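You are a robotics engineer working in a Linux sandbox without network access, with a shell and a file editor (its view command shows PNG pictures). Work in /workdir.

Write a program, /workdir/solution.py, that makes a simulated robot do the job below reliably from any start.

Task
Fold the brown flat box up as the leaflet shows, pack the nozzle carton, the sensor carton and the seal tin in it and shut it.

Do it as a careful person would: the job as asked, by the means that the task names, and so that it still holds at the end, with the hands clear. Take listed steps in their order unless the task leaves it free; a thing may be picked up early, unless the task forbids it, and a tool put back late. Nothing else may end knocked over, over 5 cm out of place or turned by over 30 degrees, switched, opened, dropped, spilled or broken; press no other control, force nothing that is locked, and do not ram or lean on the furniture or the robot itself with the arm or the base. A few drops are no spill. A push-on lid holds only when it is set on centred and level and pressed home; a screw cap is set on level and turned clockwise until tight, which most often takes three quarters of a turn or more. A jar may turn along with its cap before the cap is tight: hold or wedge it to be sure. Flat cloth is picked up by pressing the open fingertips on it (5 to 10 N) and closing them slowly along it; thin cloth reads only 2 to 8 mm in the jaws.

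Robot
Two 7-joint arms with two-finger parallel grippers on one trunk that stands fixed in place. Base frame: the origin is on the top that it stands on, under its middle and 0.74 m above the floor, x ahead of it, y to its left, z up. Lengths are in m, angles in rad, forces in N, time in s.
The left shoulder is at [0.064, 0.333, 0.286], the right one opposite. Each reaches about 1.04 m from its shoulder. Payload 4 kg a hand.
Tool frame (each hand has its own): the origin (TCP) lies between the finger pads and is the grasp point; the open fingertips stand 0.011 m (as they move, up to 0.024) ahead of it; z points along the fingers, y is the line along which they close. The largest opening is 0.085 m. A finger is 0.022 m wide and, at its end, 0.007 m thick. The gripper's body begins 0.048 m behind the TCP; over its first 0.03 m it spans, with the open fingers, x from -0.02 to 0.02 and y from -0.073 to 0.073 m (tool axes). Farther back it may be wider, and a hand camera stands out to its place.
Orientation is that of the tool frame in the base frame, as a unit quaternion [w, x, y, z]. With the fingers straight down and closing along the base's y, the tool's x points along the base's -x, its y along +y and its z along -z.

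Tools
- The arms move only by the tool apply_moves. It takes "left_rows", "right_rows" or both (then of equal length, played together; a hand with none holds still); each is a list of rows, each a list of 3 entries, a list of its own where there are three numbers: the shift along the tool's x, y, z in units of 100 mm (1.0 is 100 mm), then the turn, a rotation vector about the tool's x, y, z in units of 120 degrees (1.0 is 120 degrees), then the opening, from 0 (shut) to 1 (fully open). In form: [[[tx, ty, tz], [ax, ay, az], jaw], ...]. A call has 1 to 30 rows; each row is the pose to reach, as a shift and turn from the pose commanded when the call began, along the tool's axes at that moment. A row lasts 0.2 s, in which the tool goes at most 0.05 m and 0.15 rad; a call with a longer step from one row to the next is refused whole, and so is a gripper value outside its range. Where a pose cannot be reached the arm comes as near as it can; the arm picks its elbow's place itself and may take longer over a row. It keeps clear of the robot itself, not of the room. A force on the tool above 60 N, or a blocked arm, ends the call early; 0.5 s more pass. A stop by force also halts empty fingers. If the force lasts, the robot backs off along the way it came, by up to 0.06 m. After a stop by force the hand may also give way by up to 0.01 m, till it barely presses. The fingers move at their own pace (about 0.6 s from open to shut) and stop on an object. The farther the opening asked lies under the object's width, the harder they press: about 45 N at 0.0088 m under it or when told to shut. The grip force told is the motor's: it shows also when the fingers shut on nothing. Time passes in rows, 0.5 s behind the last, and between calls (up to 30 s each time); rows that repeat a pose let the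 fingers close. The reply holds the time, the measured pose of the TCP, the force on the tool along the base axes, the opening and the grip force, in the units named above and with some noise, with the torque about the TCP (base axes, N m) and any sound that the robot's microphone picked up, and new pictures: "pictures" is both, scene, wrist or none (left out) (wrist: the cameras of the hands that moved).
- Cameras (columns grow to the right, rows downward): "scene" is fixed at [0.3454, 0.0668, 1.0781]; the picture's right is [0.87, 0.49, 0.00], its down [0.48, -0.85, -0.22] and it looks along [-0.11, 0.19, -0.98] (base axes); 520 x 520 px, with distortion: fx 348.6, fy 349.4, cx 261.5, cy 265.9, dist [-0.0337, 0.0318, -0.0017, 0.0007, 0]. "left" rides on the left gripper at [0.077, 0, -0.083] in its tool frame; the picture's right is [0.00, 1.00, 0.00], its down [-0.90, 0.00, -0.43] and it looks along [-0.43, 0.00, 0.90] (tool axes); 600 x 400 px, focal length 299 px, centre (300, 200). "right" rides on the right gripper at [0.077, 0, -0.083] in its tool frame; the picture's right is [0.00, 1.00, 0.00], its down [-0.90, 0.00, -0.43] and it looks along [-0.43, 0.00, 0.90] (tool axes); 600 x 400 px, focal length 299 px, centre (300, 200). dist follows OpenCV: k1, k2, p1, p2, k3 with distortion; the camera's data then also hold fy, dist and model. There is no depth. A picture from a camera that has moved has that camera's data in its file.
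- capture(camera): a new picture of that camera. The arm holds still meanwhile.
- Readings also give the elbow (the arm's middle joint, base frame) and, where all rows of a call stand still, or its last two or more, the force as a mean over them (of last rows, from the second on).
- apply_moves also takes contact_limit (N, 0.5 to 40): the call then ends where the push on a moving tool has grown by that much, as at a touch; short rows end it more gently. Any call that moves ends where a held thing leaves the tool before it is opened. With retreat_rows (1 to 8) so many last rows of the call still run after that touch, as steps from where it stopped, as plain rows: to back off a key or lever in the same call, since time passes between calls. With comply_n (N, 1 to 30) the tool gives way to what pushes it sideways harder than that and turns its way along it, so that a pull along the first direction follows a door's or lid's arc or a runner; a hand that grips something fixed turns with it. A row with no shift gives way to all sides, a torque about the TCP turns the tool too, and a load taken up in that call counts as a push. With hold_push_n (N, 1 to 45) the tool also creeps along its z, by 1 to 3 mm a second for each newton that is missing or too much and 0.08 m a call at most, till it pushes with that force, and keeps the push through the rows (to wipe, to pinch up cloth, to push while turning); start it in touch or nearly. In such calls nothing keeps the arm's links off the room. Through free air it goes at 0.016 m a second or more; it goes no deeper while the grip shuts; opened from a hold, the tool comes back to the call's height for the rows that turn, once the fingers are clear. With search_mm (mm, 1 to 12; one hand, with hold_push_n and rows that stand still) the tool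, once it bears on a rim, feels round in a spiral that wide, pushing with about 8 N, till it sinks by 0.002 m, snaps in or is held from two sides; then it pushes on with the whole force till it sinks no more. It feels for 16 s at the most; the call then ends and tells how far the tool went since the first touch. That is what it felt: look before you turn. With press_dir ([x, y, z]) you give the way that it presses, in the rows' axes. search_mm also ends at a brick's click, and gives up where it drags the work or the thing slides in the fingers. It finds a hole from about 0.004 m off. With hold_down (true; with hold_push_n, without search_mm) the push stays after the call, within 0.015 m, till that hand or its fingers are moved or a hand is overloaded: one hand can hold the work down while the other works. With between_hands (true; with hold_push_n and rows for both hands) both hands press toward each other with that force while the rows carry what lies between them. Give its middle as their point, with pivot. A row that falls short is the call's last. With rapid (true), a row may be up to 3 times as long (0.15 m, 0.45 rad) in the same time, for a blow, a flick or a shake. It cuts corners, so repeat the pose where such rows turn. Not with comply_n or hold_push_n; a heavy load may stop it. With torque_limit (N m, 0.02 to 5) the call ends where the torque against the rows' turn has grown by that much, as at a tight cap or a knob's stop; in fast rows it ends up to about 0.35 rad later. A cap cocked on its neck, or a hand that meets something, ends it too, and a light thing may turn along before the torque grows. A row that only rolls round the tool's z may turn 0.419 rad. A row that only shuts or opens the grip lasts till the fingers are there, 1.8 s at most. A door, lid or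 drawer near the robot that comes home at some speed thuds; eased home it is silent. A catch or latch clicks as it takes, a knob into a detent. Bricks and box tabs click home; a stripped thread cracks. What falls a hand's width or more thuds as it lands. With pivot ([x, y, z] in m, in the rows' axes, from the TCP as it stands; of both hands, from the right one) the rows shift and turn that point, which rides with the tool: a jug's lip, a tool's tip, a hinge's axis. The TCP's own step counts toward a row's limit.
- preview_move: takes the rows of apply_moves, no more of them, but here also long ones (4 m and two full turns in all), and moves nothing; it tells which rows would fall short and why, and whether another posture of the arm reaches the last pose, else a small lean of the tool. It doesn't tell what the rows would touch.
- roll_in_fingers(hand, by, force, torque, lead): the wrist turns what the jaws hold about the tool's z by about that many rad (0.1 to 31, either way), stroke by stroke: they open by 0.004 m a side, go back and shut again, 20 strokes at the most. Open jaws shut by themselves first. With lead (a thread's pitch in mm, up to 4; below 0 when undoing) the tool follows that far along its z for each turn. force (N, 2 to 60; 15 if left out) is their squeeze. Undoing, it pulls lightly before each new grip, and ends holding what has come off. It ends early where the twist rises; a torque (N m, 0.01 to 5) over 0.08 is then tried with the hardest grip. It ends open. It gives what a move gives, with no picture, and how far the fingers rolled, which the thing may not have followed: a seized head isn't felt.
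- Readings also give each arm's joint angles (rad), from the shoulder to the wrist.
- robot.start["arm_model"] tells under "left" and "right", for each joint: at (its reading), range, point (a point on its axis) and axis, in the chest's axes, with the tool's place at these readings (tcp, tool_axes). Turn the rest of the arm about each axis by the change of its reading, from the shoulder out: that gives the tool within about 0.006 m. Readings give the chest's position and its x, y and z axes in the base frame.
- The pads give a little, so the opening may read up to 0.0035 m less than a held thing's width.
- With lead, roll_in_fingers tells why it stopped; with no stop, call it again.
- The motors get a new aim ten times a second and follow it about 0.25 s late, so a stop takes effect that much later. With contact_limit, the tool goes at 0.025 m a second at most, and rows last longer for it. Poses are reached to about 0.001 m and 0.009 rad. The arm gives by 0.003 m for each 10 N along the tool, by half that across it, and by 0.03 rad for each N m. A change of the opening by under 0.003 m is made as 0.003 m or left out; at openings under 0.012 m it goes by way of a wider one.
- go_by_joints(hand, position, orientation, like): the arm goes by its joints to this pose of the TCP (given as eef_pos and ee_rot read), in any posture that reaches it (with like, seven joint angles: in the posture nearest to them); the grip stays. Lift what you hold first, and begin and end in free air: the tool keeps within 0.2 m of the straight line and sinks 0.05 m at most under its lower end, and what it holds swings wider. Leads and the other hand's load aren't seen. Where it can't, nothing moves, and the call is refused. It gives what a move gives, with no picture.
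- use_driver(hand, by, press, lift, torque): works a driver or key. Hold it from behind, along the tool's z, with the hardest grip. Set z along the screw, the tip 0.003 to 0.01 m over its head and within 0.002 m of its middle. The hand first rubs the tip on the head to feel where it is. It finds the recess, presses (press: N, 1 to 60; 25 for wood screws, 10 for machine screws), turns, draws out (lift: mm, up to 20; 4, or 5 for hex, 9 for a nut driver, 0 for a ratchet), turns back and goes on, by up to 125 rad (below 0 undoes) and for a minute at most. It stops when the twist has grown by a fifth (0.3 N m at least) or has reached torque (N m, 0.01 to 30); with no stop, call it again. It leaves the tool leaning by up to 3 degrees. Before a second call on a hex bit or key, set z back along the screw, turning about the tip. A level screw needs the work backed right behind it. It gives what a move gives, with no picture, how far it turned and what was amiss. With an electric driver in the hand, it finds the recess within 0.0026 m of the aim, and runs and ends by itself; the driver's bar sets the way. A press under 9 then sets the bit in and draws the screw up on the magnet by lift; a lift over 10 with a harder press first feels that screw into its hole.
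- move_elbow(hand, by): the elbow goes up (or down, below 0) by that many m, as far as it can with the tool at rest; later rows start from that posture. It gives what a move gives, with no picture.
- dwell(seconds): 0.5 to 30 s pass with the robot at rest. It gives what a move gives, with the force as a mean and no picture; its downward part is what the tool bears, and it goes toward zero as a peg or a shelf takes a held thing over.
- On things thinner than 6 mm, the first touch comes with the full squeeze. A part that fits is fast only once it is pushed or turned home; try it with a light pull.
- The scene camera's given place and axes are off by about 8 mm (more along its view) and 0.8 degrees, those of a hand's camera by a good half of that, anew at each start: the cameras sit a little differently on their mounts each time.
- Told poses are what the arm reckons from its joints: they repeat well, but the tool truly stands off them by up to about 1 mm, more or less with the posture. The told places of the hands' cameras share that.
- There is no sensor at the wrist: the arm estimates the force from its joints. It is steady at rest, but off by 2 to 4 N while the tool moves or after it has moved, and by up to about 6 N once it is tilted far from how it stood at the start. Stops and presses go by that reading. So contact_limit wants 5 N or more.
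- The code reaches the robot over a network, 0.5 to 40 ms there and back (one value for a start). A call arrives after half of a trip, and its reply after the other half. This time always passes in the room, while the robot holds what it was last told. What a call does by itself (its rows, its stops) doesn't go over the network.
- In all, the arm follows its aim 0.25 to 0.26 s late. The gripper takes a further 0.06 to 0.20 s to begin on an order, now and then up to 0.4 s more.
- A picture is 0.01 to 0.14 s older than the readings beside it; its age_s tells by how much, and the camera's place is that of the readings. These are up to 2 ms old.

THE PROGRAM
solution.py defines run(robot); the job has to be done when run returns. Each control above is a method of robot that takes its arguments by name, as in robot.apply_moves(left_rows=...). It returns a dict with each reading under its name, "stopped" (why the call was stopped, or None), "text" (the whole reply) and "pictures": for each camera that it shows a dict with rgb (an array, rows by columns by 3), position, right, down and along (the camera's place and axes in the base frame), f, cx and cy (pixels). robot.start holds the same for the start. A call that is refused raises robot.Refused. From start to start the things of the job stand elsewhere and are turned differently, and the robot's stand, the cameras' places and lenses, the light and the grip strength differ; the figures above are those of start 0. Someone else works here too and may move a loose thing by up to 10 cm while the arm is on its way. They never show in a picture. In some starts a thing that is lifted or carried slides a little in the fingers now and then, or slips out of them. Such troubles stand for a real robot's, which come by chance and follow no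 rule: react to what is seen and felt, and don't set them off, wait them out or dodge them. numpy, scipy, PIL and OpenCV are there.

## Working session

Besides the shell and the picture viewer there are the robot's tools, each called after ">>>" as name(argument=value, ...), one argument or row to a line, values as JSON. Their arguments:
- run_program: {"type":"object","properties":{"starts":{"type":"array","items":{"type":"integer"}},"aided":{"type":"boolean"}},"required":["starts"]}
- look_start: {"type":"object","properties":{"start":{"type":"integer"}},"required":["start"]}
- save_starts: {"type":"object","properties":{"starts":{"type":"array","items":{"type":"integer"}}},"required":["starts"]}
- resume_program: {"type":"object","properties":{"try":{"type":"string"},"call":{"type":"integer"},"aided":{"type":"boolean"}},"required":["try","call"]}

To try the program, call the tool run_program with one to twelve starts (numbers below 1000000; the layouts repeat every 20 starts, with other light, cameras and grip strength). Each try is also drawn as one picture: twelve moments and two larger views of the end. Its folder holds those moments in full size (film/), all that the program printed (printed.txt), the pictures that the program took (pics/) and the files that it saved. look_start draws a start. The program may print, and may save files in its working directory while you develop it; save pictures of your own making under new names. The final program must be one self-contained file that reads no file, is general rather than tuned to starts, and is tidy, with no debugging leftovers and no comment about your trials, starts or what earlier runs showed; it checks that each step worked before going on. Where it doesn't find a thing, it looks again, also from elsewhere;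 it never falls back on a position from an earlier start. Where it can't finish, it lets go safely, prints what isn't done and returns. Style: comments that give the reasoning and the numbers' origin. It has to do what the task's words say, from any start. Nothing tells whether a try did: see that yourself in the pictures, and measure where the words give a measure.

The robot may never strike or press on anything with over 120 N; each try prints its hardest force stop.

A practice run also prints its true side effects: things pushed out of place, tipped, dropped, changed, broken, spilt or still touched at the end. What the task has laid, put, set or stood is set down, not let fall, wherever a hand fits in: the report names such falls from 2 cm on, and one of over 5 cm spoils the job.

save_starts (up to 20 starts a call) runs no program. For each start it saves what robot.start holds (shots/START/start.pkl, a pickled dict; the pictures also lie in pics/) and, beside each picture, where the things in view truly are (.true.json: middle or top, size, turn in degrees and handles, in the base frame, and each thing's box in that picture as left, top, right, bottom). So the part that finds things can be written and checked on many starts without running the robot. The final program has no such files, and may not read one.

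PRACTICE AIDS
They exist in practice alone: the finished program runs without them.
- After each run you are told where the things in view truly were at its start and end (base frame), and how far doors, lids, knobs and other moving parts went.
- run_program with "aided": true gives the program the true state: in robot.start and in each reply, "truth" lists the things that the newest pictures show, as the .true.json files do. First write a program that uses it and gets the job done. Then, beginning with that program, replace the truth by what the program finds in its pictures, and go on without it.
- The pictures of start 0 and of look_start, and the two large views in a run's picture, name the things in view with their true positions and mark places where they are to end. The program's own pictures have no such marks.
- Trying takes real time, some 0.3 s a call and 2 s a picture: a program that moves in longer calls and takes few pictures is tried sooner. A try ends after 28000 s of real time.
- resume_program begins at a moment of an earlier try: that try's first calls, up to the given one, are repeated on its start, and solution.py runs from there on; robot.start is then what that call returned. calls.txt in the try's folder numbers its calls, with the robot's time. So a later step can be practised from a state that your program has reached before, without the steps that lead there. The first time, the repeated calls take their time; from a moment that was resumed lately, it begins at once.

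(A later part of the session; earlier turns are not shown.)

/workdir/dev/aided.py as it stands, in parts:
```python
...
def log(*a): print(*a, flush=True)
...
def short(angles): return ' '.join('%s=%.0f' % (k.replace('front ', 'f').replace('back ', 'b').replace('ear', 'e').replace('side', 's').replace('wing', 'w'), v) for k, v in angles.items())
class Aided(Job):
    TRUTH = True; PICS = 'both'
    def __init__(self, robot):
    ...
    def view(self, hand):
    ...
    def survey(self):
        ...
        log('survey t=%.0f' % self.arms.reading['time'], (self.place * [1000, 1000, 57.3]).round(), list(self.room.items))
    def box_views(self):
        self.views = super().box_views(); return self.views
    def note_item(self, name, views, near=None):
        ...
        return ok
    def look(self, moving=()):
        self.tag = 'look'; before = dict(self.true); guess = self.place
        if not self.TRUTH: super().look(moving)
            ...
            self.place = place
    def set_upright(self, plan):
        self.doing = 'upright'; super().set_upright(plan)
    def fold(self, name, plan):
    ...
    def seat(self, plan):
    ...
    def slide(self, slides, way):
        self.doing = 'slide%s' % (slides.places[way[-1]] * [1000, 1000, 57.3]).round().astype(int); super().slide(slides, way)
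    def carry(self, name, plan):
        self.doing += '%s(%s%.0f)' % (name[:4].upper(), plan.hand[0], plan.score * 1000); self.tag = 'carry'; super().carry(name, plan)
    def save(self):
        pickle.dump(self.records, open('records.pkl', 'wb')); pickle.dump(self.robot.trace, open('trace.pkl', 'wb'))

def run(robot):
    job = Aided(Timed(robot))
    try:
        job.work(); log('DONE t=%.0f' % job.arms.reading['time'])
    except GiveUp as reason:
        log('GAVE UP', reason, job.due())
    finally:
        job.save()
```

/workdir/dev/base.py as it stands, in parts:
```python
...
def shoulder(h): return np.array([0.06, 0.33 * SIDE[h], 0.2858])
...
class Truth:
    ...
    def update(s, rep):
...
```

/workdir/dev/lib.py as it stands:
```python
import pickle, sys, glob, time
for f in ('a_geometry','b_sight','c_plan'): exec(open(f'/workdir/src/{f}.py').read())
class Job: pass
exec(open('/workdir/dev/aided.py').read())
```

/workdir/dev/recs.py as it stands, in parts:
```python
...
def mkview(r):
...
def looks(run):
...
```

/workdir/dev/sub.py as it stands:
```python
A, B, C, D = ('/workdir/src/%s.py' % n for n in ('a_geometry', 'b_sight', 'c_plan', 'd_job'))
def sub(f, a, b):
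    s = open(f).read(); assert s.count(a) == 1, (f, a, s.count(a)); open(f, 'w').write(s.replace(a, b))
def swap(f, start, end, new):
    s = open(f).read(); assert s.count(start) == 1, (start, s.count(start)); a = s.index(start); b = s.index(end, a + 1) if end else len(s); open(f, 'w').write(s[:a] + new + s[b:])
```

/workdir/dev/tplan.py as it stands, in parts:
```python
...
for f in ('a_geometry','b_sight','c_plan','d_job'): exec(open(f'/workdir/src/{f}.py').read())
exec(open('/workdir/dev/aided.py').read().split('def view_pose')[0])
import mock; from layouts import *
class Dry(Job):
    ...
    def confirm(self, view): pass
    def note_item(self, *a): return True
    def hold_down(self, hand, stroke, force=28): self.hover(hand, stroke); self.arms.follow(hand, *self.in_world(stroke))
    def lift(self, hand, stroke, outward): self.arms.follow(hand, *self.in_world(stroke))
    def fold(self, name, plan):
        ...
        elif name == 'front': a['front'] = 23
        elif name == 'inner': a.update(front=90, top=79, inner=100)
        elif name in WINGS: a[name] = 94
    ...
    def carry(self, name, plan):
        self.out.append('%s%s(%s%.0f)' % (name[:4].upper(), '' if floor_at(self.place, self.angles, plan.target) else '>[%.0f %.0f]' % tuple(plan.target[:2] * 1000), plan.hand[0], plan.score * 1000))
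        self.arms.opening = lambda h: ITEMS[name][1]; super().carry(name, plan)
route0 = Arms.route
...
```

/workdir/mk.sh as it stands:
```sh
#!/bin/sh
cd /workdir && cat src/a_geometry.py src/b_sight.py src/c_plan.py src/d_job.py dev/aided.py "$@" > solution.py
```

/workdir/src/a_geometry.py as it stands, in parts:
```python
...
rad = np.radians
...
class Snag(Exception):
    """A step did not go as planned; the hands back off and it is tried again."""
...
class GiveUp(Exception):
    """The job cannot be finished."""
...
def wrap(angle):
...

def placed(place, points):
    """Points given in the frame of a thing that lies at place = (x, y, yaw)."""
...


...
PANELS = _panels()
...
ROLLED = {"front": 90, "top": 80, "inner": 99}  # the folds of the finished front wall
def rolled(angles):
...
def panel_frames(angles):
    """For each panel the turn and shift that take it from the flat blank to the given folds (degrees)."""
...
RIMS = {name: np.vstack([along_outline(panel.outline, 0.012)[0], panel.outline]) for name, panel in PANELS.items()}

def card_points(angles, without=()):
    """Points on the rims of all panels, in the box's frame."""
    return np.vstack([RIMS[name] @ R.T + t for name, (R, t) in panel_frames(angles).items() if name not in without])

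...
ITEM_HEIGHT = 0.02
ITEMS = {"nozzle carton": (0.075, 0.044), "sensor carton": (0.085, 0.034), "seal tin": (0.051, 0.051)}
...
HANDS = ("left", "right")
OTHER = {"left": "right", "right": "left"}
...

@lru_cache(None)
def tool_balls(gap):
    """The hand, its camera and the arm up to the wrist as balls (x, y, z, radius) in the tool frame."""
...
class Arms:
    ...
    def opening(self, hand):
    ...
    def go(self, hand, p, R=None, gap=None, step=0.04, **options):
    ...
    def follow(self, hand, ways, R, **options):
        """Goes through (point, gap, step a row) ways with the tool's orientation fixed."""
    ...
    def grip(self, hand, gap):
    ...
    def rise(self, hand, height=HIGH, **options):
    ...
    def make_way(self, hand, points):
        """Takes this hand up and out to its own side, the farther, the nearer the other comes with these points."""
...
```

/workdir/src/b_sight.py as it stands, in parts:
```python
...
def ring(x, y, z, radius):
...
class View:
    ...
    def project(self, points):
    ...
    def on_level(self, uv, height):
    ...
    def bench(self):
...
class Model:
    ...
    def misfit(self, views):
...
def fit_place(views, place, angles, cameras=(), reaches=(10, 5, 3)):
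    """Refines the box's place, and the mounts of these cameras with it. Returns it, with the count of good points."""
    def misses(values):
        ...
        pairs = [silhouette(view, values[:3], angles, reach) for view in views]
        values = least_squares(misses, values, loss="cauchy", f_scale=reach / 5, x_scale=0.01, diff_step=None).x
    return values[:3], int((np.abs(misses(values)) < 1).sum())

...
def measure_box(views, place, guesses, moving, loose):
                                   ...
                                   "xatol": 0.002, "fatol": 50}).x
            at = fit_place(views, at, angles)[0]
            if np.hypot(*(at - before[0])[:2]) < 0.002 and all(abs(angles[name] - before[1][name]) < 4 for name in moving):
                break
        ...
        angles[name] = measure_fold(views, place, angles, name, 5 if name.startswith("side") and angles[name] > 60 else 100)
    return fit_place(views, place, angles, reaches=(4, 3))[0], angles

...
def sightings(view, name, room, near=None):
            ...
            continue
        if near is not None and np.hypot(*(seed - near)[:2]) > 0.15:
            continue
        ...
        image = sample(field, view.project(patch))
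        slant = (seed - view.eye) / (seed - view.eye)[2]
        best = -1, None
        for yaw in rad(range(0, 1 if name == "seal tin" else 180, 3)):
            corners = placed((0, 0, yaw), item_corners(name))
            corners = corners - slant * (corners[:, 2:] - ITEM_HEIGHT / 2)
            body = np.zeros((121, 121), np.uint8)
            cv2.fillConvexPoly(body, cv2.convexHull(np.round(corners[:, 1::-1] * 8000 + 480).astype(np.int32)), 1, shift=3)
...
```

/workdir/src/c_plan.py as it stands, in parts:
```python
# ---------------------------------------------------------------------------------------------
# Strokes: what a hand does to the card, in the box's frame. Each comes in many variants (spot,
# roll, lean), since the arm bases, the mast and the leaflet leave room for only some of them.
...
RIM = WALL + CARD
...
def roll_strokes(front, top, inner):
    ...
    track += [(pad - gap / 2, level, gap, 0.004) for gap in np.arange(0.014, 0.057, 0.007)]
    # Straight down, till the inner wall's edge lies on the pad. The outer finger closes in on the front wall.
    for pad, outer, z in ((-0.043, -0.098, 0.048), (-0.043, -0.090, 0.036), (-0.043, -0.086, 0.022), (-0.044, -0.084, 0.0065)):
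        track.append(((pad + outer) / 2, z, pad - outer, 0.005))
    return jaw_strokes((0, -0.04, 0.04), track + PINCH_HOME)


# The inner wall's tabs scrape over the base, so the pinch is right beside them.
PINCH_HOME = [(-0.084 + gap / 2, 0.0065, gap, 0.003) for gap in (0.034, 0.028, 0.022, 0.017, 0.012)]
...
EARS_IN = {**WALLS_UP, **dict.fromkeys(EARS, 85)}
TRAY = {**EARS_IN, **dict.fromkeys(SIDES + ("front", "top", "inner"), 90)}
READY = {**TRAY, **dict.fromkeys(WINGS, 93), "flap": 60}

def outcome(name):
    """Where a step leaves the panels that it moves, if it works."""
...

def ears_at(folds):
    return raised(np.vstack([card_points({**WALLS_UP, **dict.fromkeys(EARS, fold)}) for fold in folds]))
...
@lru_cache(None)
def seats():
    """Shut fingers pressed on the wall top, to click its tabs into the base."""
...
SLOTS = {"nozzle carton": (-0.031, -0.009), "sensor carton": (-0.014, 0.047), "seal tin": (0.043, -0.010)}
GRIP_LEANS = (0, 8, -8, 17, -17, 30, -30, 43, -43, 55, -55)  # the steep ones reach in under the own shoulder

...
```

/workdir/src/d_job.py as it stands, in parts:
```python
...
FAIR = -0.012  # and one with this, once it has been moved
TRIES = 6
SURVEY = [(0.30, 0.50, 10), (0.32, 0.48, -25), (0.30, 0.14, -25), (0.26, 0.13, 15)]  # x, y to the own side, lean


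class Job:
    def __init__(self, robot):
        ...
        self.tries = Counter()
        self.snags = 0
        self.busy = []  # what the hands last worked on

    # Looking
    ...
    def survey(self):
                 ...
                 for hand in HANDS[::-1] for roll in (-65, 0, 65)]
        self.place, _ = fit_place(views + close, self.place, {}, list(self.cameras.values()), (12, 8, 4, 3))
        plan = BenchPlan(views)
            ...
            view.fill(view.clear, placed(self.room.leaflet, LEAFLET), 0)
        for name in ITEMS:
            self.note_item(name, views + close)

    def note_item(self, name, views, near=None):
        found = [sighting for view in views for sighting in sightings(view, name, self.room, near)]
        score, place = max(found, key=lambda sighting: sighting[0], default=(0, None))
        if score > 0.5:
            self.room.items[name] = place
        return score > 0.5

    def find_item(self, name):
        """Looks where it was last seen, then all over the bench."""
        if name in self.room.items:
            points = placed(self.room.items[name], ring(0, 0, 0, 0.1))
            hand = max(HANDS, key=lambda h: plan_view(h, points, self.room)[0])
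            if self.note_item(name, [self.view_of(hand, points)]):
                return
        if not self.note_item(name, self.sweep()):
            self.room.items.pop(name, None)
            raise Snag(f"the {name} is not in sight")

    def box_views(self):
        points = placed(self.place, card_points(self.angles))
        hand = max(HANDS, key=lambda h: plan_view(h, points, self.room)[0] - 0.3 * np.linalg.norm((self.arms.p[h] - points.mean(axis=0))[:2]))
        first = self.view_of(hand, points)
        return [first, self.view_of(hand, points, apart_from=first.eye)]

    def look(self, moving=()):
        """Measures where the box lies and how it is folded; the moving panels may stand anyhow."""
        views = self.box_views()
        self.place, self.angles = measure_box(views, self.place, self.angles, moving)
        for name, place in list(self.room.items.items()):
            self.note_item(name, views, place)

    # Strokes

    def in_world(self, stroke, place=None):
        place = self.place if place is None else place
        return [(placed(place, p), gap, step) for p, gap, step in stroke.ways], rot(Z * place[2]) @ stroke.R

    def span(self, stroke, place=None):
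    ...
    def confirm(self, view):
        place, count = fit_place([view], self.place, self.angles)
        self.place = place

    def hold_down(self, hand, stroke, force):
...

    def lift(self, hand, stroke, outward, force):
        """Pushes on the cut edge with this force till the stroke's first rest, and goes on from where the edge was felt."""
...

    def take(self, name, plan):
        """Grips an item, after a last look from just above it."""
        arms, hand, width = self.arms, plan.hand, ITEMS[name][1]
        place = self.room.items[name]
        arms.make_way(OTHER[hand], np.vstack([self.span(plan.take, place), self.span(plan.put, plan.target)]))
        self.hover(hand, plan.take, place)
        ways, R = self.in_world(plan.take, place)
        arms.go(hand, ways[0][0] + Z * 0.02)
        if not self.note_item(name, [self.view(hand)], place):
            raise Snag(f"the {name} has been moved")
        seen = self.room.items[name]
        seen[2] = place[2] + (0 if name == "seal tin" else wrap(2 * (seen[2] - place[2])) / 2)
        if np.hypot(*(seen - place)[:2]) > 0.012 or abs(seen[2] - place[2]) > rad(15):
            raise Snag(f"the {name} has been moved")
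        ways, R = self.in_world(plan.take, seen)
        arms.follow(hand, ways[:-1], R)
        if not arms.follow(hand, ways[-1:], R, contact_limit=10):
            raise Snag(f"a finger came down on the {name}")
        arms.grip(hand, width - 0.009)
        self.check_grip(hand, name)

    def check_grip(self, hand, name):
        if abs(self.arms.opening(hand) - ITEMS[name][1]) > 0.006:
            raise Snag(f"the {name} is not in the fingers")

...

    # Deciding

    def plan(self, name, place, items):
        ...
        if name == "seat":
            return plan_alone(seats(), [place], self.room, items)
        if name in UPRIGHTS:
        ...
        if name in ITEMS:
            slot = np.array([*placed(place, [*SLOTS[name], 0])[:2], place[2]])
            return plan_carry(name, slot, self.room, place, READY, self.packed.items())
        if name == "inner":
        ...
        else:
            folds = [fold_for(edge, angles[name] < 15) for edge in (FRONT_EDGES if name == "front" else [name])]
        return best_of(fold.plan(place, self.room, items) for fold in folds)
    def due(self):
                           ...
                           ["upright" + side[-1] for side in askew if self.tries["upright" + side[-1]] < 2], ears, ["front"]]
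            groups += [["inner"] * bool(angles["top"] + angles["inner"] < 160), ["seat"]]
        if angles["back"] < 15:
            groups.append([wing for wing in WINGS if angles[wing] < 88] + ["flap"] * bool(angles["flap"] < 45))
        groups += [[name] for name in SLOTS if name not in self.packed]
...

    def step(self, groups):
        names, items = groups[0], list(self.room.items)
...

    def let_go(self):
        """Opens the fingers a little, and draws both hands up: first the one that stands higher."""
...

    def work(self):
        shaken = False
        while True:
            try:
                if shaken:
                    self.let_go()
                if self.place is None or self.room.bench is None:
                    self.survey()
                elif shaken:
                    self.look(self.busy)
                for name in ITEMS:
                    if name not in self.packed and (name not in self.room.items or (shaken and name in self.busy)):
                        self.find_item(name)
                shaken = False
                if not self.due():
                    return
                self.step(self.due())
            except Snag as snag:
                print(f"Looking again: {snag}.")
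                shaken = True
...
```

View /workdir/pics/m9.png

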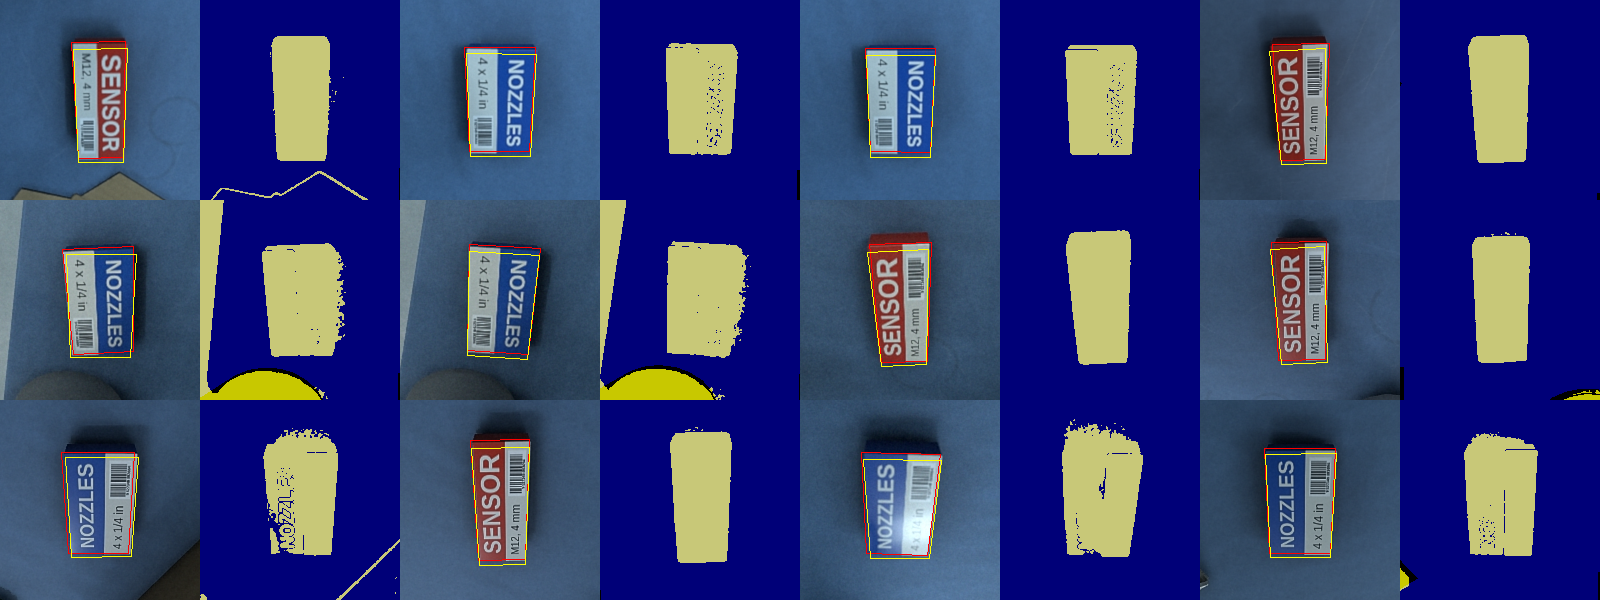

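```bash
cd /workdir; python3 - <<'EOF'
exec(open('/workdir/dev/sub.py').read())
sub(A, """def card_points(angles, without=()):
    \"\"\"Points on the rims of all panels, in the box's frame.\"\"\"
    return np.vstack([RIMS[name] @ R.T + t for name, (R, t) in panel_frames(angles).items() if name not in without])""",
"""def card_points(angles, names=PANELS):
    \"\"\"Points on the rims of the panels, in the box's frame.\"\"\"
    return np.vstack([RIMS[name] @ R.T + t for name, (R, t) in panel_frames(angles).items() if name in names])""")
sub(B, """        slant = (seed - view.eye) / (seed - view.eye)[2]
""", "")
sub(B, """            corners = placed((0, 0, yaw), item_corners(name))
            corners = corners - slant * (corners[:, 2:] - ITEM_HEIGHT / 2)
""", """            corners = view.on_level(view.project(placed((*seed[:2], yaw), item_corners(name))), seed[2]) - seed
""")
sub(C, "GRIP_LEANS = (0, 8, -8, 17, -17, 30, -30, 43, -43, 55, -55)  # the steep ones reach in under the own shoulder",
       "# The steep leans reach in under the own shoulder. Beyond 43 toward the camera, that would meet the bench.\nGRIP_LEANS = (0, 8, -8, 17, -17, 30, -30, 43, -43, -55)")
swap(C, "def outcome(name):", "def ears_at(", '''def outcomes(name):
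    """Where a step leaves the panels that it moves: if it works, and if it fails half way."""
    if name in SIDES:
        return [{name: 84, "front ear" + name[-1]: -40, "back ear" + name[-1]: -40}]
    if name in EARS + WINGS:
        return [{name: 94}]
    if name in ("inner", "seat"):
        return [ROLLED, {"front": 50, "top": 40, "inner": 50}]
    return {"front": [{"front": 23}], "flap": [{"flap": 63}], "back": [{"back": 22}],
            "lid": [{"back": 88, "lid": 92, "flap": 88}, {"back": 48, "lid": 42, "flap": 55}]}.get(name, [])


''')
swap(C, "def seats():", "@lru_cache(None)\ndef drags", '''def seats(pinching):
    """Shut fingers pressed on the wall top, to click its tabs into the base; if need be, after another pinch."""
    track = [(-0.0705, 0.11, 0.055, 0.045), *STRADDLE, *PINCH_HOME] if pinching else []
    track += [(-0.0775, RIM + 0.06, 0.0, 0.045), (-0.0775, RIM + 0.006, 0.0, 0.015), (-0.0775, RIM - 0.005, 0.0, 0.003)]
    return Variants(jaw_strokes((0, -0.03, 0.03), track))


''')
sub(C, """    # Straight down, till the inner wall's edge lies on the pad. The outer finger closes in on the front wall.
    for pad, outer, z in ((-0.043, -0.098, 0.048), (-0.043, -0.090, 0.036), (-0.043, -0.086, 0.022), (-0.044, -0.084, 0.0065)):
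        track.append(((pad + outer) / 2, z, pad - outer, 0.005))
    return jaw_strokes((0, -0.04, 0.04), track + PINCH_HOME)


""", """    return jaw_strokes((0, -0.04, 0.04), track + STRADDLE + PINCH_HOME)


# Straight down, till the inner wall's edge lies on the pad. The outer finger closes in on the front wall.
STRADDLE = [((pad + outer) / 2, z, pad - outer, 0.005) for pad, outer, z in
            ((-0.043, -0.098, 0.048), (-0.043, -0.090, 0.036), (-0.043, -0.086, 0.022), (-0.044, -0.084, 0.0065))]
""")
sub(C, """TRAY = {**EARS_IN, **dict.fromkeys(SIDES + ("front", "top", "inner"), 90)}""", """TRAY = {**EARS_IN, **dict.fromkeys(SIDES + EARS[:2], 90), **ROLLED}""")

sub(D, """        self.snags = 0
        self.busy = []  # what the hands last worked on
""", """        self.lost = set()  # the items that have to be looked for
        self.busy = None  # the step that the hands last worked on
""")
swap(D, "        for name in ITEMS:\n            self.note_item(name, views + close)", "    # Strokes", '''        for name in ITEMS:
            place = self.sight(name, views + close)
            if place is None:
                self.lost.add(name)
            else:
                self.room.items[name] = place

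    def sight(self, name, views, near=None):
        """The item's place, if any of the views shows it."""
        found = [sighting for view in views for sighting in sightings(view, name, self.room, near)]
        score, place = max(found, key=lambda sighting: sighting[0], default=(0, None))
        return place if score > 0.5 else None

    def search(self, name, last):
        """Looks where the item was last seen, then all over the bench."""
        place = None
        if last is not None:
            points = placed(last, ring(0, 0, 0, 0.1))
            hand = max(HANDS, key=lambda h: plan_view(h, points, self.room)[0])
            place = self.sight(name, [self.view_of(hand, points)])
        return self.sight(name, self.sweep()) if place is None else place

    def find_lost(self):
        for name in sorted(self.lost):
            place = self.search(name, self.room.items.get(name))
            if place is None:
                raise Snag(f"the {name} is not in sight")
            self.room.items[name] = place
            self.lost.remove(name)

    def box_views(self, after):
        """Two pictures of the box from some way apart, in which the panels that were just moved count most."""
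        points = card_points(self.angles)
        if after:
            points = np.vstack([points, np.resize(card_points({**self.angles, **after}, after), points.shape)])
        points = placed(self.place, points)
        hand = max(HANDS, key=lambda h: plan_view(h, points, self.room)[0] - 0.3 * apart(self.arms.p[h], points.mean(axis=0)))
        first = self.view_of(hand, points)
        return [first, self.view_of(hand, points, apart_from=first.eye)]

    def look(self):
        """Measures where the box lies and how it is folded after the last step, and where the items are."""
        possible = outcomes(self.busy)
        after = possible[0] if possible else {}
        guesses = [{**self.angles, **folds} for folds in [{}] + possible]
        loose = [name for name in list(PANELS)[1:] if name not in after and not (self.seated and name in TRAY)]
        for attempt in range(3):
            views = self.box_views(after) if attempt < 2 else self.sweep()
            place, angles = measure_box(views, self.place, guesses, list(after), loose)
            if Model(place, angles).misfit(views) < MISFIT:
                well_aimed, self.place = apart(place, self.place) < 0.05, place
                if well_aimed:
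                    break
        else:
            raise Snag("the box does not look as it should")
        self.angles = angles
        for name, known in self.room.items.items():
            seen = self.sight(name, views, known)
            if seen is not None and apart(seen, known) > 0.012:
                self.room.items[name] = seen
        if angles["back"] + angles["lid"] < 60:
            for name in list(self.packed):
                self.check_packed(name, views)

    def slot(self, name, place):
        return np.array([*placed(place, [*SLOTS[name], 0])[:2], place[2]])

    def check_packed(self, name, views):
        slot = self.slot(name, self.place)
        seen = self.sight(name, views, slot)
        if seen is None:
            seen = self.search(name, slot)
        if seen is not None and apart(seen, slot) > 0.018:
            print(f"The {name} does not lie where it was put.")
            del self.packed[name]
            self.room.items[name] = seen

''')
sub(D, """        place, count = fit_place([view], self.place, self.angles)
        self.place = place
""", """        place = fit_place([view], self.place, self.angles)
        if apart(place, self.place) > 0.012 or Model(place, self.angles).misfit([view]) > MISFIT:
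            raise Snag("the box has been moved")
        self.place = place
""")
sub(B, "Returns it, with the count of good points.\"\"\"", "\"\"\"")
sub(B, "with it. \"\"\"", "with it.\"\"\"")
sub(B, "    return values[:3], int((np.abs(misses(values)) < 1).sum())", "    return values[:3]")
sub(B, ", diff_step=None", "")
sub(B, "at = fit_place(views, at, angles)[0]", "at = fit_place(views, at, angles)")
sub(B, "reaches=(4, 3))[0], angles", "reaches=(4, 3)), angles")
sub(B, "if np.hypot(*(at - before[0])[:2]) < 0.002", "if apart(at, before[0]) < 0.002")
sub(B, "np.hypot(*(seed - near)[:2]) > 0.15", "apart(seed, near) > 0.15")
sub(D, "self.place, _ = fit_place(", "self.place = fit_place(")
sub(D, "TRIES = 6\n", "TRIES = 6\nMISFIT = 0.08  # a model that fits covers bench with 0.03 of its area at most\n")
sub(A, "def placed(place, points):", '''def apart(a, b):
    """The distance along the bench."""
    return np.hypot(a[0] - b[0], a[1] - b[1])


def placed(place, points):''')
swap(D, "    def take(self, name, plan):", "    def check_grip(", '''    def take(self, name, plan):
        """Grips an item, after a last look from just above it. Returns False if that shows it elsewhere."""
        arms, hand, width = self.arms, plan.hand, ITEMS[name][1]
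        place = self.room.items[name]
        arms.make_way(OTHER[hand], np.vstack([self.span(plan.take, place), self.span(plan.put, plan.target)]))
        self.hover(hand, plan.take, place)
        arms.go(hand, self.in_world(plan.take, place)[0][0][0] + Z * 0.02)
        seen = self.sight(name, [self.view(hand)], place)
        if seen is None:
            raise Snag(f"the {name} is not where it was")
        seen[2] = place[2] + (0 if name == "seal tin" else wrap(2 * (seen[2] - place[2])) / 2)
        self.room.items[name] = seen
        if apart(seen, place) > 0.012 or abs(seen[2] - place[2]) > rad(15):
            arms.rise(hand)
            return False
        ways, R = self.in_world(plan.take, seen)
        arms.follow(hand, ways[:-1], R)
        if not arms.follow(hand, ways[-1:], R, contact_limit=10):
            raise Snag(f"a finger came down on the {name}")
        arms.grip(hand, width - 0.009)
        self.check_grip(hand, name)
        return True

''')
swap(D, "    def carry(self, name, plan):", "    # Deciding", '''    def carry(self, name, plan):
        """Returns whether the item was set down at the plan's target."""
        try:
            taken = self.take(name, plan)
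            if taken:
                self.put(name, plan.hand, plan.put, plan.target)
            return taken
        except Snag as snag:
            self.lost.add(name)
            self.room.failed[plan.choice] += isinstance(snag, OutOfReach)
            if self.arms.gap[plan.hand] < ITEMS[name][1] and abs(self.arms.opening(plan.hand) - ITEMS[name][1]) < 0.006:
                self.put(name, plan.hand, plan.take, self.room.items[name])
            raise

''')
sub(D, "return plan_alone(seats(), [place], self.room, items)", "return plan_alone(seats(self.tries[\"seat\"] > 0), [place], self.room, items)")
sub(D, """            slot = np.array([*placed(place, [*SLOTS[name], 0])[:2], place[2]])
            return plan_carry(name, slot, self.room,""", """            return plan_carry(name, self.slot(name, place), self.room,""")
sub(D, "fold_for(edge, angles[name] < 15)", "fold_for(edge, angles[name] < 30)")
sub(D, """["inner"] * bool(angles["top"] + angles["inner"] < 160)""", """["inner"] * (not rolled(angles))""")
sub(D, "if angles[wing] < 88]", "if angles[wing] < 86]")
swap(D, "    def step(self, groups):", "    def let_go(self):", '''    def make_room(self, groups, name, plan):
        """Moves an item or the box, so that the step gets more room. Returns False if nothing would help."""
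        slides = Slides(self.angles, self.place, self.room)
        way, gone = self.better_place(groups, slides)
        if gone:
            self.put_aside(gone[0], slides.places[way])
        elif len(way) > 1 and self.tries["slide"] < 2 * TRIES:
            self.tries["slide"] += 1
            self.slide(slides, way)
            self.look()
        elif name in ITEMS and not plan.hand:
            self.put_aside(name, [self.place])
        else:
            return False
        return True

    def step(self, groups):
        names, items = groups[0], list(self.room.items)
        name, plan = max(((name, self.plan(name, self.place, items)) for name in names), key=lambda entry: entry[1].score)
        self.busy = None
        if plan.score < (FAIR if self.moved or name in ITEMS else GOOD) and self.make_room(groups, name, plan):
            return
        if not plan.hand:
            raise GiveUp("there is no room for the " + " or ".join(names))
        self.moved, self.busy, self.tries["slide"] = False, name, 0
        self.attempt(name)
        if name in ITEMS:
            if not self.carry(name, plan):
                return
            del self.room.items[name]
            self.packed[name] = np.array([*SLOTS[name], 0])
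        elif name == "seat":
            self.seat(plan)
        elif name in UPRIGHTS:
            self.set_upright(plan)
        else:
            self.fold(name, plan)
        self.look()
        if not rolled(self.angles):
            self.arms.clicks = 0
        elif name == "seat" and (self.arms.clicks >= 2 or self.tries[name] >= 3):
            # Each tab clicks. A wall that stands after three presses holds, too, though a click was missed.
            self.seated = True
            self.angles.update(dict.fromkeys(SIDES + EARS[:2], 90))

''')
swap(D, "    def work(self):", "def run(robot):", '''    def work(self):
        for snags in range(20):
            try:
                if snags:
                    self.let_go()
                if self.room.bench is None:
                    self.survey()
                else:
                    self.look()
                self.find_lost()
                while self.due():
                    self.step(self.due())
                return
            except Snag as snag:
                print(f"Looking again: {snag}.")
        raise GiveUp("too much has gone wrong")


''')
s = open('/workdir/dev/aided.py').read()
a, b = s.index("    def box_views(self):"), s.index("    def set_upright(self, plan):")
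s = s[:a] + '''    def box_views(self, after):
        self.views = super().box_views(after); return self.views
    def sight(self, name, views, near=None):
        p = super().sight(name, views, near)
        for v in views:
            if name in v.truth[2]:
                if p is None:
                    if len(views) != 2: self.doing += ' MISSED-' + name[:4]
                    break
                d = p - v.truth[2][name]; d[2] = 0 if name == 'seal tin' else wrap(2 * d[2]) / 2
                if np.hypot(*d[:2]) > (0.005 if len(views) == 1 else 0.014): self.doing += ' OFF-%s%s/%d' % (name[:4], (d * [1000, 1000, 57.3]).round().astype(int), len(views))
                break
        return p
    def look(self):
        self.tag = 'look'; before = dict(self.true); guess = self.place; first = len(self.records)
        super().look()
        place = None; seen = {}
        for v in self.views:
            v.record['moving'] = [self.busy] if self.busy else []; seen.update(v.truth[1])
            if v.truth[0] is not None: place = v.truth[0]
        self.true.update(seen); note = ''
        if len(self.records) - first > 2: note += ' views%d' % (len(self.records) - first)
        if place is not None:
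            d = self.place - place; d[2] = wrap(d[2])
            if np.hypot(*d[:2]) > 0.003 or abs(d[2]) > 0.015: note += ' PLACE%s' % (d * [1000, 1000, 57.3]).round().astype(int)
        shut = self.angles['back'] + self.angles['lid'] > 160
        wrong = {k: self.angles[k] for k, v in seen.items() if abs(self.angles[k] - v) > (7 if v > 30 else 15) and not (self.angles['front'] > 80 and 'front ear' in k) and not (shut and k not in ('back', 'lid'))}
        if wrong: note += ' SEEN ' + short(wrong)
        d = (self.place - guess) * [1000, 1000, 57.3]
        if np.abs(d).max() > 6: note += ' moved%s' % d.round().astype(int)
        log(re.sub(r'\\s+', ' ', ' '.join(['#%d' % self.robot.n, self.doing.replace('front ', 'f').replace('back ', 'b'), short({k: v for k, v in self.true.items() if abs(v - before[k]) > 3.5}), note + self.robot.heard])).replace('[ ', '[')); self.tag = self.doing = self.robot.heard = ''
    doing = ''
    def confirm(self, view):
        view.record['tag'] = 'confirm'; place = view.truth[0]; guess = self.place
        super().confirm(view)
        d = (self.place - guess) * [1000, 1000, 57.3]
        if np.abs(d).max() > 4: self.doing += ' shift%s' % d.round().astype(int)
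        if place is not None and apart(place, self.place) > 0.0035: self.doing += ' CONFIRM%s' % ((self.place - place)[:2] * 1000).round().astype(int)
''' + s[b:]
s = s.replace("self.tag = 'carry'; super().carry(name, plan)", "self.tag = 'carry'; return super().carry(name, plan)")
s = s.replace("    TRUTH = True; PICS = 'both'", "    PICS = 'both'")
open('/workdir/dev/aided.py', 'w').write(s)
s = open('/workdir/dev/tplan.py').read()
s = s.replace("""    def look(self, moving=()):
        self.box_views()""", """    def look(self):
        p = outcomes(self.busy); self.box_views(p[0] if p else {})
        self.arms.clicks = 2""").replace("    def note_item(self, *a): return True", "    def sight(self, name, *a): return self.room.items[name].copy()").replace("def lift(self, hand, stroke, outward):", "def lift(self, hand, stroke, outward, force):")
s = s.replace("a.update(front=90, top=79, inner=100)", "a.update(ROLLED)").replace("ITEMS[name][1]; super().carry(name, plan)", "ITEMS[name][1]; return super().carry(name, plan)")
open('/workdir/dev/tplan.py', 'w').write(s)
EOF
export OMP_NUM_THREADS=1; python3 dev/m9.py & timeout 500 python3 dev/tplan.py 18 19 2>&1 | tail -20; wait; grep -n "pictures" src/*.py
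```

```text
start10 sen 0.86[-1 -1 -1] sen 0.85[-1 0 0] noz 0.93[-1 0 0] noz 0.93[-3 0 0] sen 0.85[0 2 0] sea 0.94[1 1 0]
start11 sea 0.95[0 0 0] sea 0.95[-0 1 0]
start12 sea 0.93[-0 0 0] noz 0.93[-1 -1 0] sen 0.88[-2 1 -1] sea 0.89[-0 0 0]
_start3 noz 0.80[-2 0 0] noz 0.81[-2 1 0] sen 0.91[-1 1 1] sea 0.91[-1 -1 0]
_start5 noz 0.94[-1 -2 1] sen 0.90[-1 -1 -1] noz 0.78[-1 -2 0] sen 0.91[-2 -1 0] sea 0.91[0 -1 0]
_start7 noz 0.81[-1 -1 1] noz 0.83[-2 -1 1] noz 0.86[-0 -1 -1] noz 0.86[0 -1 0] noz 0.86[-1 -1 0] noz 0.86[-0 -1 0] noz 0.86[-0 -1 0] noz 0.87[-1 -1 0]
18 [142 131 -173] SENS>[400 -580](r18) DRAG~[155 25 7|r20] DRAG~[185 -50 7|l20] DRAG~[215 -100 7|l20] DRAG[245 -150 7|l20] side+(l11) SLIDE[200 -75 -14|l20] side-(r17) bear-(r14) fear-(l11) fear+(l8) SLIDE[260 -100 35|l20] bear+(r13) front(l9) inner(l20) flap(r17) wing+(r9) SLIDE[230 25 7|l20] wing-(r12) NOZZ(l14) SENS(r6) SEAL(l12) back(r12) lid(r10) | sim 1260 cpu 70 pics 73
19 [138 144 -170] SENS>[480 -580](r14) DRAG~[140 25 10|r20] DRAG~[170 -50 10|l20] DRAG~[185 -100 10|l20] DRAG~[230 -175 10|l20] side+(l12) SLIDE[170 -75 -35|l-2] side-(r17) fear-(r11) fear+(l10) SLIDE[290 -200 14|l15] bear-(r18) bear+(r6) SLIDE[200 -125 14|l20] front(l9) inner(l16) flap(r13) wing-(r6) SLIDE[230 50 0|l16] wing+(l15) NOZZ(l5) SENS(r2) SEAL(l11) back(r11) lid(r5) | sim 1241 cpu 85 pics 76
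src/a_geometry.py:73:# outline and the creases are measured from straight-down pictures of the flat blank.
src/d_job.py:32:        view = View(self.robot.capture(camera=hand)["pictures"][hand], self.cameras[hand], self.arms.gap[hand], self.room)
src/d_job.py:112:        """Two pictures of the box from some way apart, in which the panels that were just moved count most."""Traceback (most recent call last):
  File "/workdir/dev/m9.py", line 23, in <module>
    save('m9', tiles, 4)
    ~~~~^^^^^^^^^^^^^^^^
  File "<string>", line 36, in save
IndexError: list index out of range
```

```bash
cd /workdir; cat > dev/m10.py <<'EOF'
exec(open('/workdir/dev/recs.py').read()); exec(open('/workdir/src/d_job.py').read())
np.random.seed(1)
for run in sys.argv[1:]:
    L = looks('/workdir/runs/' + run); job = Job.__new__(Job); job.room = Room(); job.angles = dict.fromkeys(PANELS, 0.0); job.seated = False; job.lost = set()
    for l in L:
        views = [mkview(r) for r in l['recs']]; job.room = views[0].room; job.packed = dict(l['packed']); job.busy = l['moving'][0] if l['moving'] else None
        job.box_views = lambda after: views; job.sweep = lambda: views; job.view_of = lambda *a, **k: views[0]
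        a = np.random.uniform(0, 6.3); job.place = l['place'] + [0.09 * np.cos(a), 0.09 * np.sin(a), np.random.uniform(-.3, .3)]; t = time.time()
        try: job.look()
        except Snag as e: print('snag', e); job.place = l['place']
        if job.busy == 'seat': job.seated = True; job.angles.update(dict.fromkeys(SIDES + EARS[:2], 90))
        d = (job.place - l['place']) * [1000, 1000, 57.3]
        wrong = {k: (round(job.angles[k]), round(v)) for k, v in l['angles'].items() if abs(job.angles[k] - v) > 12}
        if np.abs(d).max() > 3 or wrong: print(run, l['n'], job.busy, d.round(), wrong, '%.1fs' % (time.time() - t))
    print(run, job.due.__name__, job.packed.keys())
EOF
export OMP_NUM_THREADS=1; python3 dev/m10.py 063_start3 > /tmp/a.txt 2>&1 & python3 dev/m10.py 063_start10 > /tmp/b.txt 2>&1; wait; cut -c1-220 /tmp/a.txt /tmp/b.txt; ./mk.sh
```

```text
063_start3 697 lid [ 2. -1.  0.] {'flap': (55, 87)} 6.8s
063_start3 due dict_keys(['nozzle carton', 'sensor carton', 'seal tin'])
snag the box does not look as it should
063_start10 656 back [0. 0. 0.] {'back': (0, 23)} 6.0s
063_start10 680 lid [ 2.  0. -0.] {'flap': (51, 88)} 7.3s
063_start10 due dict_keys(['nozzle carton', 'sensor carton', 'seal tin'])
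```

>>> run_program(
  starts=[26,37,28,24,27,31,38,39,29,34],
  aided=true,
)

```text
start 26: the program ran to its end; ended at 1213 s after 591 calls; force stops 0; side effects: none; picture: runs/070_start26/film.png
truly, at the start (base frame, m): brown flat box middle [0.155, 0.162, 0.002], turned 179.0 degrees; nozzle carton middle [0.273, 0.38, 0.01], turned 118.0 degrees; brown flat box inside top [0.155, 0.16, 0.003], turned 179.0 degrees; sensor carton middle [0.027, -0.197, 0.01], turned 17.0 degrees; seal tin middle [0.191, 0.504, 0.01], turned -48.0 degrees; leaflet middle [0.476, 0.032, 0.133], turned -89.0 degrees; brown flat box left back ear middle [0.265, 0.055, 0.002], turned to 0.0 degrees (shut 90.0, open 0.0); brown flat box left lid wing middle [0.253, -0.05, 0.002], turned to 0.0 degrees (shut 90.0, open 0.0); brown flat box left side middle [0.266, 0.16, 0.002], turned to 0.0 degrees (shut 90.0, open 0.0); brown flat box back wall middle [0.154, 0.056, 0.002], turned to -0.0 degrees (shut 90.0, open 0.0); brown flat box lid middle [0.152, -0.045, 0.002], turned to 0.0 degrees (shut 90.0, open 0.0); brown flat box left front ear middle [0.268, 0.268, 0.002], turned to -0.0 degrees (shut 90.0, open 0.0); brown flat box lid flap middle [0.151, -0.142, 0.002], turned to 0.0 degrees (shut 90.0, open 0.0); brown flat box front wall middle [0.157, 0.268, 0.002], turned to -0.0 degrees (shut 90.0, open 0.0); brown flat box right lid wing middle [0.051, -0.047, 0.002], turned to 0.0 degrees (shut 90.0, open 0.0); brown flat box right back ear middle [0.043, 0.058, 0.002], turned to 0.0 degrees (shut 90.0, open 0.0)
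truly, at the end (base frame, m): brown flat box lid middle [0.252, 0.042, 0.051], turned to 92.3 degrees (shut 90.0, open 0.0); brown flat box back wall middle [0.252, -0.033, 0.026], turned to 87.5 degrees (shut 90.0, open 0.0); leaflet middle [0.476, 0.032, 0.133], turned -89.0 degrees; brown flat box left lid wing middle [0.333, 0.045, 0.032], turned to 93.3 degrees (shut 90.0, open 0.0); brown flat box left side middle [0.338, 0.049, 0.026], turned to 91.0 degrees (shut 90.0, open 0.0); brown flat box right lid wing middle [0.172, 0.045, 0.032], turned to 94.8 degrees (shut 90.0, open 0.0); brown flat box wall top middle [0.252, 0.128, 0.051], turned to 81.3 degrees (shut 90.0, open 0.0); brown flat box right side middle [0.166, 0.049, 0.026], turned to 91.0 degrees (shut 90.0, open 0.0); brown flat box inner wall middle [0.252, 0.124, 0.027], turned to 97.8 degrees (shut 90.0, open 0.0); brown flat box front wall middle [0.252, 0.131, 0.026], turned to 89.5 degrees (shut 90.0, open 0.0)
truly, parts that move: brown flat box left back ear turns from 90 (shut) to 0 (open) degrees: 0 at the start, -78.4 to 163.2 on the way, 91.4 at the end; brown flat box left lid wing turns from 90 (shut) to 0 (open) degrees: 0 at the start, 0 to 159.7 on the way, 93.3 at the end; brown flat box left side turns from 90 (shut) to 0 (open) degrees: 0 at the start, 0 to 160.9 on the way, 91 at the end; brown flat box back wall turns from 90 (shut) to 0 (open) degrees: -0 at the start, -0.3 to 90.7 on the way, 87.5 at the end; brown flat box lid turns from 90 (shut) to 0 (open) degrees: 0 at the start, -0.3 to 92.3 on the way, 92.3 at the end; brown flat box left front ear turns from 90 (shut) to 0 (open) degrees: -0 at the start, -78.4 to 165.2 on the way, 89.6 at the end; brown flat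 box lid flap turns from 90 (shut) to 0 (open) degrees: 0 at the start, -0.1 to 112.3 on the way, 87.4 at the end; brown flat box front wall turns from 90 (shut) to 0 (open) degrees: -0 at the start, -0 to 90.4 on the way, 89.5 at the end
survey t=76 [155. 163. 179.] ['nozzle carton', 'sensor carton', 'seal tin']
#90 side-(l3) s-=84 fe-=-43 be-=-43 
#105 slide[275 -175 201] s-=90 
#134 side+(l11) s+=83 fe+=-27 be+=-31 moved[6 4 -1]
#160 fear+(l18) s+=90 fe+=95 
#183 bear-(r11) be-=96 
#204 bear+(r6) be+=95 
#227 fear-(l5) fe-=95 
#241 slide[215 -125 187] 
#261 front(l9) front=23 
#286 inner(l16) front=90 top=74 inner=105 fe+=90 fe-=90 
#304 seat top=81 inner=98 heard: click, click
#330 flap(r13) flap=64 
#359 wing-(r6) w-=93 
#373 slide[245 50 180] 
#409 wing+(l15) w+=95 moved[8 4 -1]
Looking again: stopped in row 6 (left hand): the held thing left the tool.
#433 NOZZ(l9) 
Looking again: stopped in row 4 (right hand): the held thing left the tool.
#461 NOZZ(r12) 
#491 NOZZ(r14) 
#526 SENS(l6) 
#547 SEAL(l11) 
#566 back(r11) back=23 flap=53 
#591 lid(r6) shift[0 6 0] CONFIRM[-1 6] back=88 lid=92 flap=87 be-=91 
DONE t=1213

start 37: the program ran to its end; ended at 1381 s after 677 calls; force stops 0; side effects: none; picture: runs/070_start37/film.png
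truly, at the start (base frame, m): brown flat box middle [0.171, 0.069, 0.002], turned 167.0 degrees; nozzle carton middle [0.308, 0.299, 0.01], turned 36.0 degrees; brown flat box inside top [0.171, 0.068, 0.003], turned 167.0 degrees; sensor carton middle [0.185, -0.435, 0.01], turned -164.0 degrees; seal tin middle [0.243, 0.417, 0.01], turned 5.0 degrees; leaflet middle [0.497, 0.003, 0.133], turned -83.0 degrees; brown flat box left back ear middle [0.255, -0.059, 0.002], turned to 0.0 degrees (shut 90.0, open 0.0); brown flat box left side middle [0.279, 0.044, 0.002], turned to 0.0 degrees (shut 90.0, open 0.0); brown flat box left lid wing middle [0.221, -0.159, 0.002], turned to 0.0 degrees (shut 90.0, open 0.0); brown flat box left front ear middle [0.304, 0.148, 0.002], turned to -0.0 degrees (shut 90.0, open 0.0); brown flat box back wall middle [0.147, -0.034, 0.002], turned to -0.0 degrees (shut 90.0, open 0.0); brown flat box inner wall middle [0.208, 0.227, 0.002], turned to 0.0 degrees (shut 90.0, open 0.0); brown flat box wall top middle [0.202, 0.2, 0.002], turned to -0.0 degrees (shut 90.0, open 0.0); brown flat box lid middle [0.123, -0.132, 0.002], turned to 0.0 degrees (shut 90.0, open 0.0); brown flat box front wall middle [0.196, 0.173, 0.002], turned to -0.0 degrees (shut 90.0, open 0.0)
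truly, at the end (base frame, m): brown flat box lid middle [0.306, -0.094, 0.051], turned to 92.4 degrees (shut 90.0, open 0.0); brown flat box back wall middle [0.305, -0.169, 0.026], turned to 87.5 degrees (shut 90.0, open 0.0); brown flat box right lid wing middle [0.225, -0.089, 0.032], turned to 91.6 degrees (shut 90.0, open 0.0); brown flat box right side middle [0.22, -0.085, 0.026], turned to 90.0 degrees (shut 90.0, open 0.0); brown flat box left lid wing middle [0.387, -0.091, 0.032], turned to 95.7 degrees (shut 90.0, open 0.0); brown flat box wall top middle [0.307, -0.008, 0.051], turned to 81.7 degrees (shut 90.0, open 0.0); brown flat box left side middle [0.393, -0.088, 0.026], turned to 90.6 degrees (shut 90.0, open 0.0); brown flat box lid flap middle [0.307, -0.016, 0.03], turned to 87.2 degrees (shut 90.0, open 0.0); brown flat box inner wall middle [0.307, -0.012, 0.027], turned to 97.4 degrees (shut 90.0, open 0.0); brown flat box front wall middle [0.308, -0.005, 0.026], turned to 89.5 degrees (shut 90.0, open 0.0); leaflet middle [0.5, 0.008, 0.133], turned -82.0 degrees
truly, parts that move: brown flat box left back ear turns from 90 (shut) to 0 (open) degrees: 0 at the start, -68.8 to 162.1 on the way, 90.9 at the end; brown flat box left side turns from 90 (shut) to 0 (open) degrees: 0 at the start, 0 to 159.5 on the way, 90.6 at the end; brown flat box left lid wing turns from 90 (shut) to 0 (open) degrees: 0 at the start, 0 to 163.6 on the way, 95.7 at the end; brown flat box left front ear turns from 90 (shut) to 0 (open) degrees: -0 at the start, -74.3 to 161 on the way, 89.6 at the end; brown flat box back wall turns from 90 (shut) to 0 (open) degrees: -0 at the start, -0.5 to 90.6 on the way, 87.5 at the end; brown flat box inner wall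 turns from 90 (shut) to 0 (open) degrees: 0 at the start, 0 to 109.8 on the way, 97.4 at the end; brown flat box wall top turns from 90 (shut) to 0 (open) degrees: -0 at the start, -0 to 92.4 on the way, 81.7 at the end; brown flat box lid turns from 90 (shut) to 0 (open) degrees: 0 at the start, -0.2 to 92.4 on the way, 92.4 at the end
survey t=97 [171.  72. 167.] ['nozzle carton', 'sensor carton', 'seal tin']
#106 side-(r10) s-=86 fe-=-41 be-=-38 
#122 slide[245 -100 194] s-=90 
#155 side+(l14) s+=83 fe+=-43 be+=-43 moved[7 3 0]
#178 fear+(l18) s+=92 fe+=97 
#200 fear-(l18) s-=85 fe-=94 
#225 bear-(r13) CONFIRM[0 4] s-=76 be-=95 moved[16 7 6]
#239 slide[275 -125 201] 
#262 bear+(r6) be+=95 
#275 upright s-=90 PLACE[0 3 0]
#296 front(l9) front=22 
#327 inner(l20) front=90 top=75 inner=104 fe+=90 fe-=90 
#344 seat top=81 inner=98 PLACE[-1 3 0] heard: click, click
#370 flap(r17) PLACE[0 3 0]
#384 slide[260 25 180] flap=67 PLACE[0 3 0]
#419 wing+(l14) w+=94 moved[8 1 0]
#437 slide[245 75 166] PLACE[0 3 0]
#475 wing-(r17) CONFIRM[0 4] w-=96 
#493 NOZZ(l14) PLACE[0 4 0]
#518 SENS(r-3) PLACE[1 3 0]
#541 SEAL(l11) 
#560 back(r9) shift[0 4 0] CONFIRM[-1 6] back=22 lid=4 flap=53 PLACE[0 4 0] SEEN w+=87 flap=65
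#574 slide[305 -75 180] CONFIRM[0 4] SEEN w+=87 flap=61
Looking again: the box has been moved.
#592 lid(r19) PLACE[1 3 0] SEEN flap=42 w+=87 lid=25 back=4
Looking again: the box has been moved.
#614 flap(r16) CONFIRM[0 4] back=4 SEEN flap=74
#633 back(r16) back=20 PLACE[2 2 0]
#651 back(r15) shift[-4 -1 0] shift[4 -1 -1] PLACE[1 3 0]
#677 lid(r15) shift[4 5 -1] CONFIRM[3 7] back=88 lid=92 flap=87 
DONE t=1381

start 28: the program ran to its end; ended at 2137 s after 1244 calls; force stops 0; side effects: nozzle carton was let fall 4 cm into its place; picture: runs/070_start28/film.png
truly, at the start (base frame, m): brown flat box middle [0.178, -0.04, 0.002], turned 150.0 degrees; nozzle carton middle [0.153, 0.32, 0.01], turned 114.0 degrees; brown flat box inside top [0.177, -0.042, 0.003], turned 150.0 degrees; sensor carton middle [0.241, -0.569, 0.01], turned -87.0 degrees; seal tin middle [0.009, 0.16, 0.01], turned -123.0 degrees; leaflet middle [0.482, -0.116, 0.133], turned -90.0 degrees; brown flat box left front ear middle [0.328, -0.003, 0.002], turned to -0.0 degrees (shut 90.0, open 0.0); brown flat box inner wall middle [0.259, 0.099, 0.002], turned to 0.0 degrees (shut 90.0, open 0.0); brown flat box wall top middle [0.246, 0.076, 0.002], turned to -0.0 degrees (shut 90.0, open 0.0); brown flat box front wall middle [0.232, 0.052, 0.002], turned to -0.0 degrees (shut 90.0, open 0.0); brown flat box left side middle [0.274, -0.096, 0.002], turned to 0.0 degrees (shut 90.0, open 0.0); brown flat box left back ear middle [0.221, -0.187, 0.002], turned to 0.0 degrees (shut 90.0, open 0.0); brown flat box left lid wing middle [0.159, -0.273, 0.002], turned to 0.0 degrees (shut 90.0, open 0.0); brown flat box right front ear middle [0.136, 0.109, 0.002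], turned to -0.0 degrees (shut 90.0, open 0.0); brown flat box right side middle [0.082, 0.016, 0.002], turned to 0.0 degrees (shut 90.0, open 0.0)
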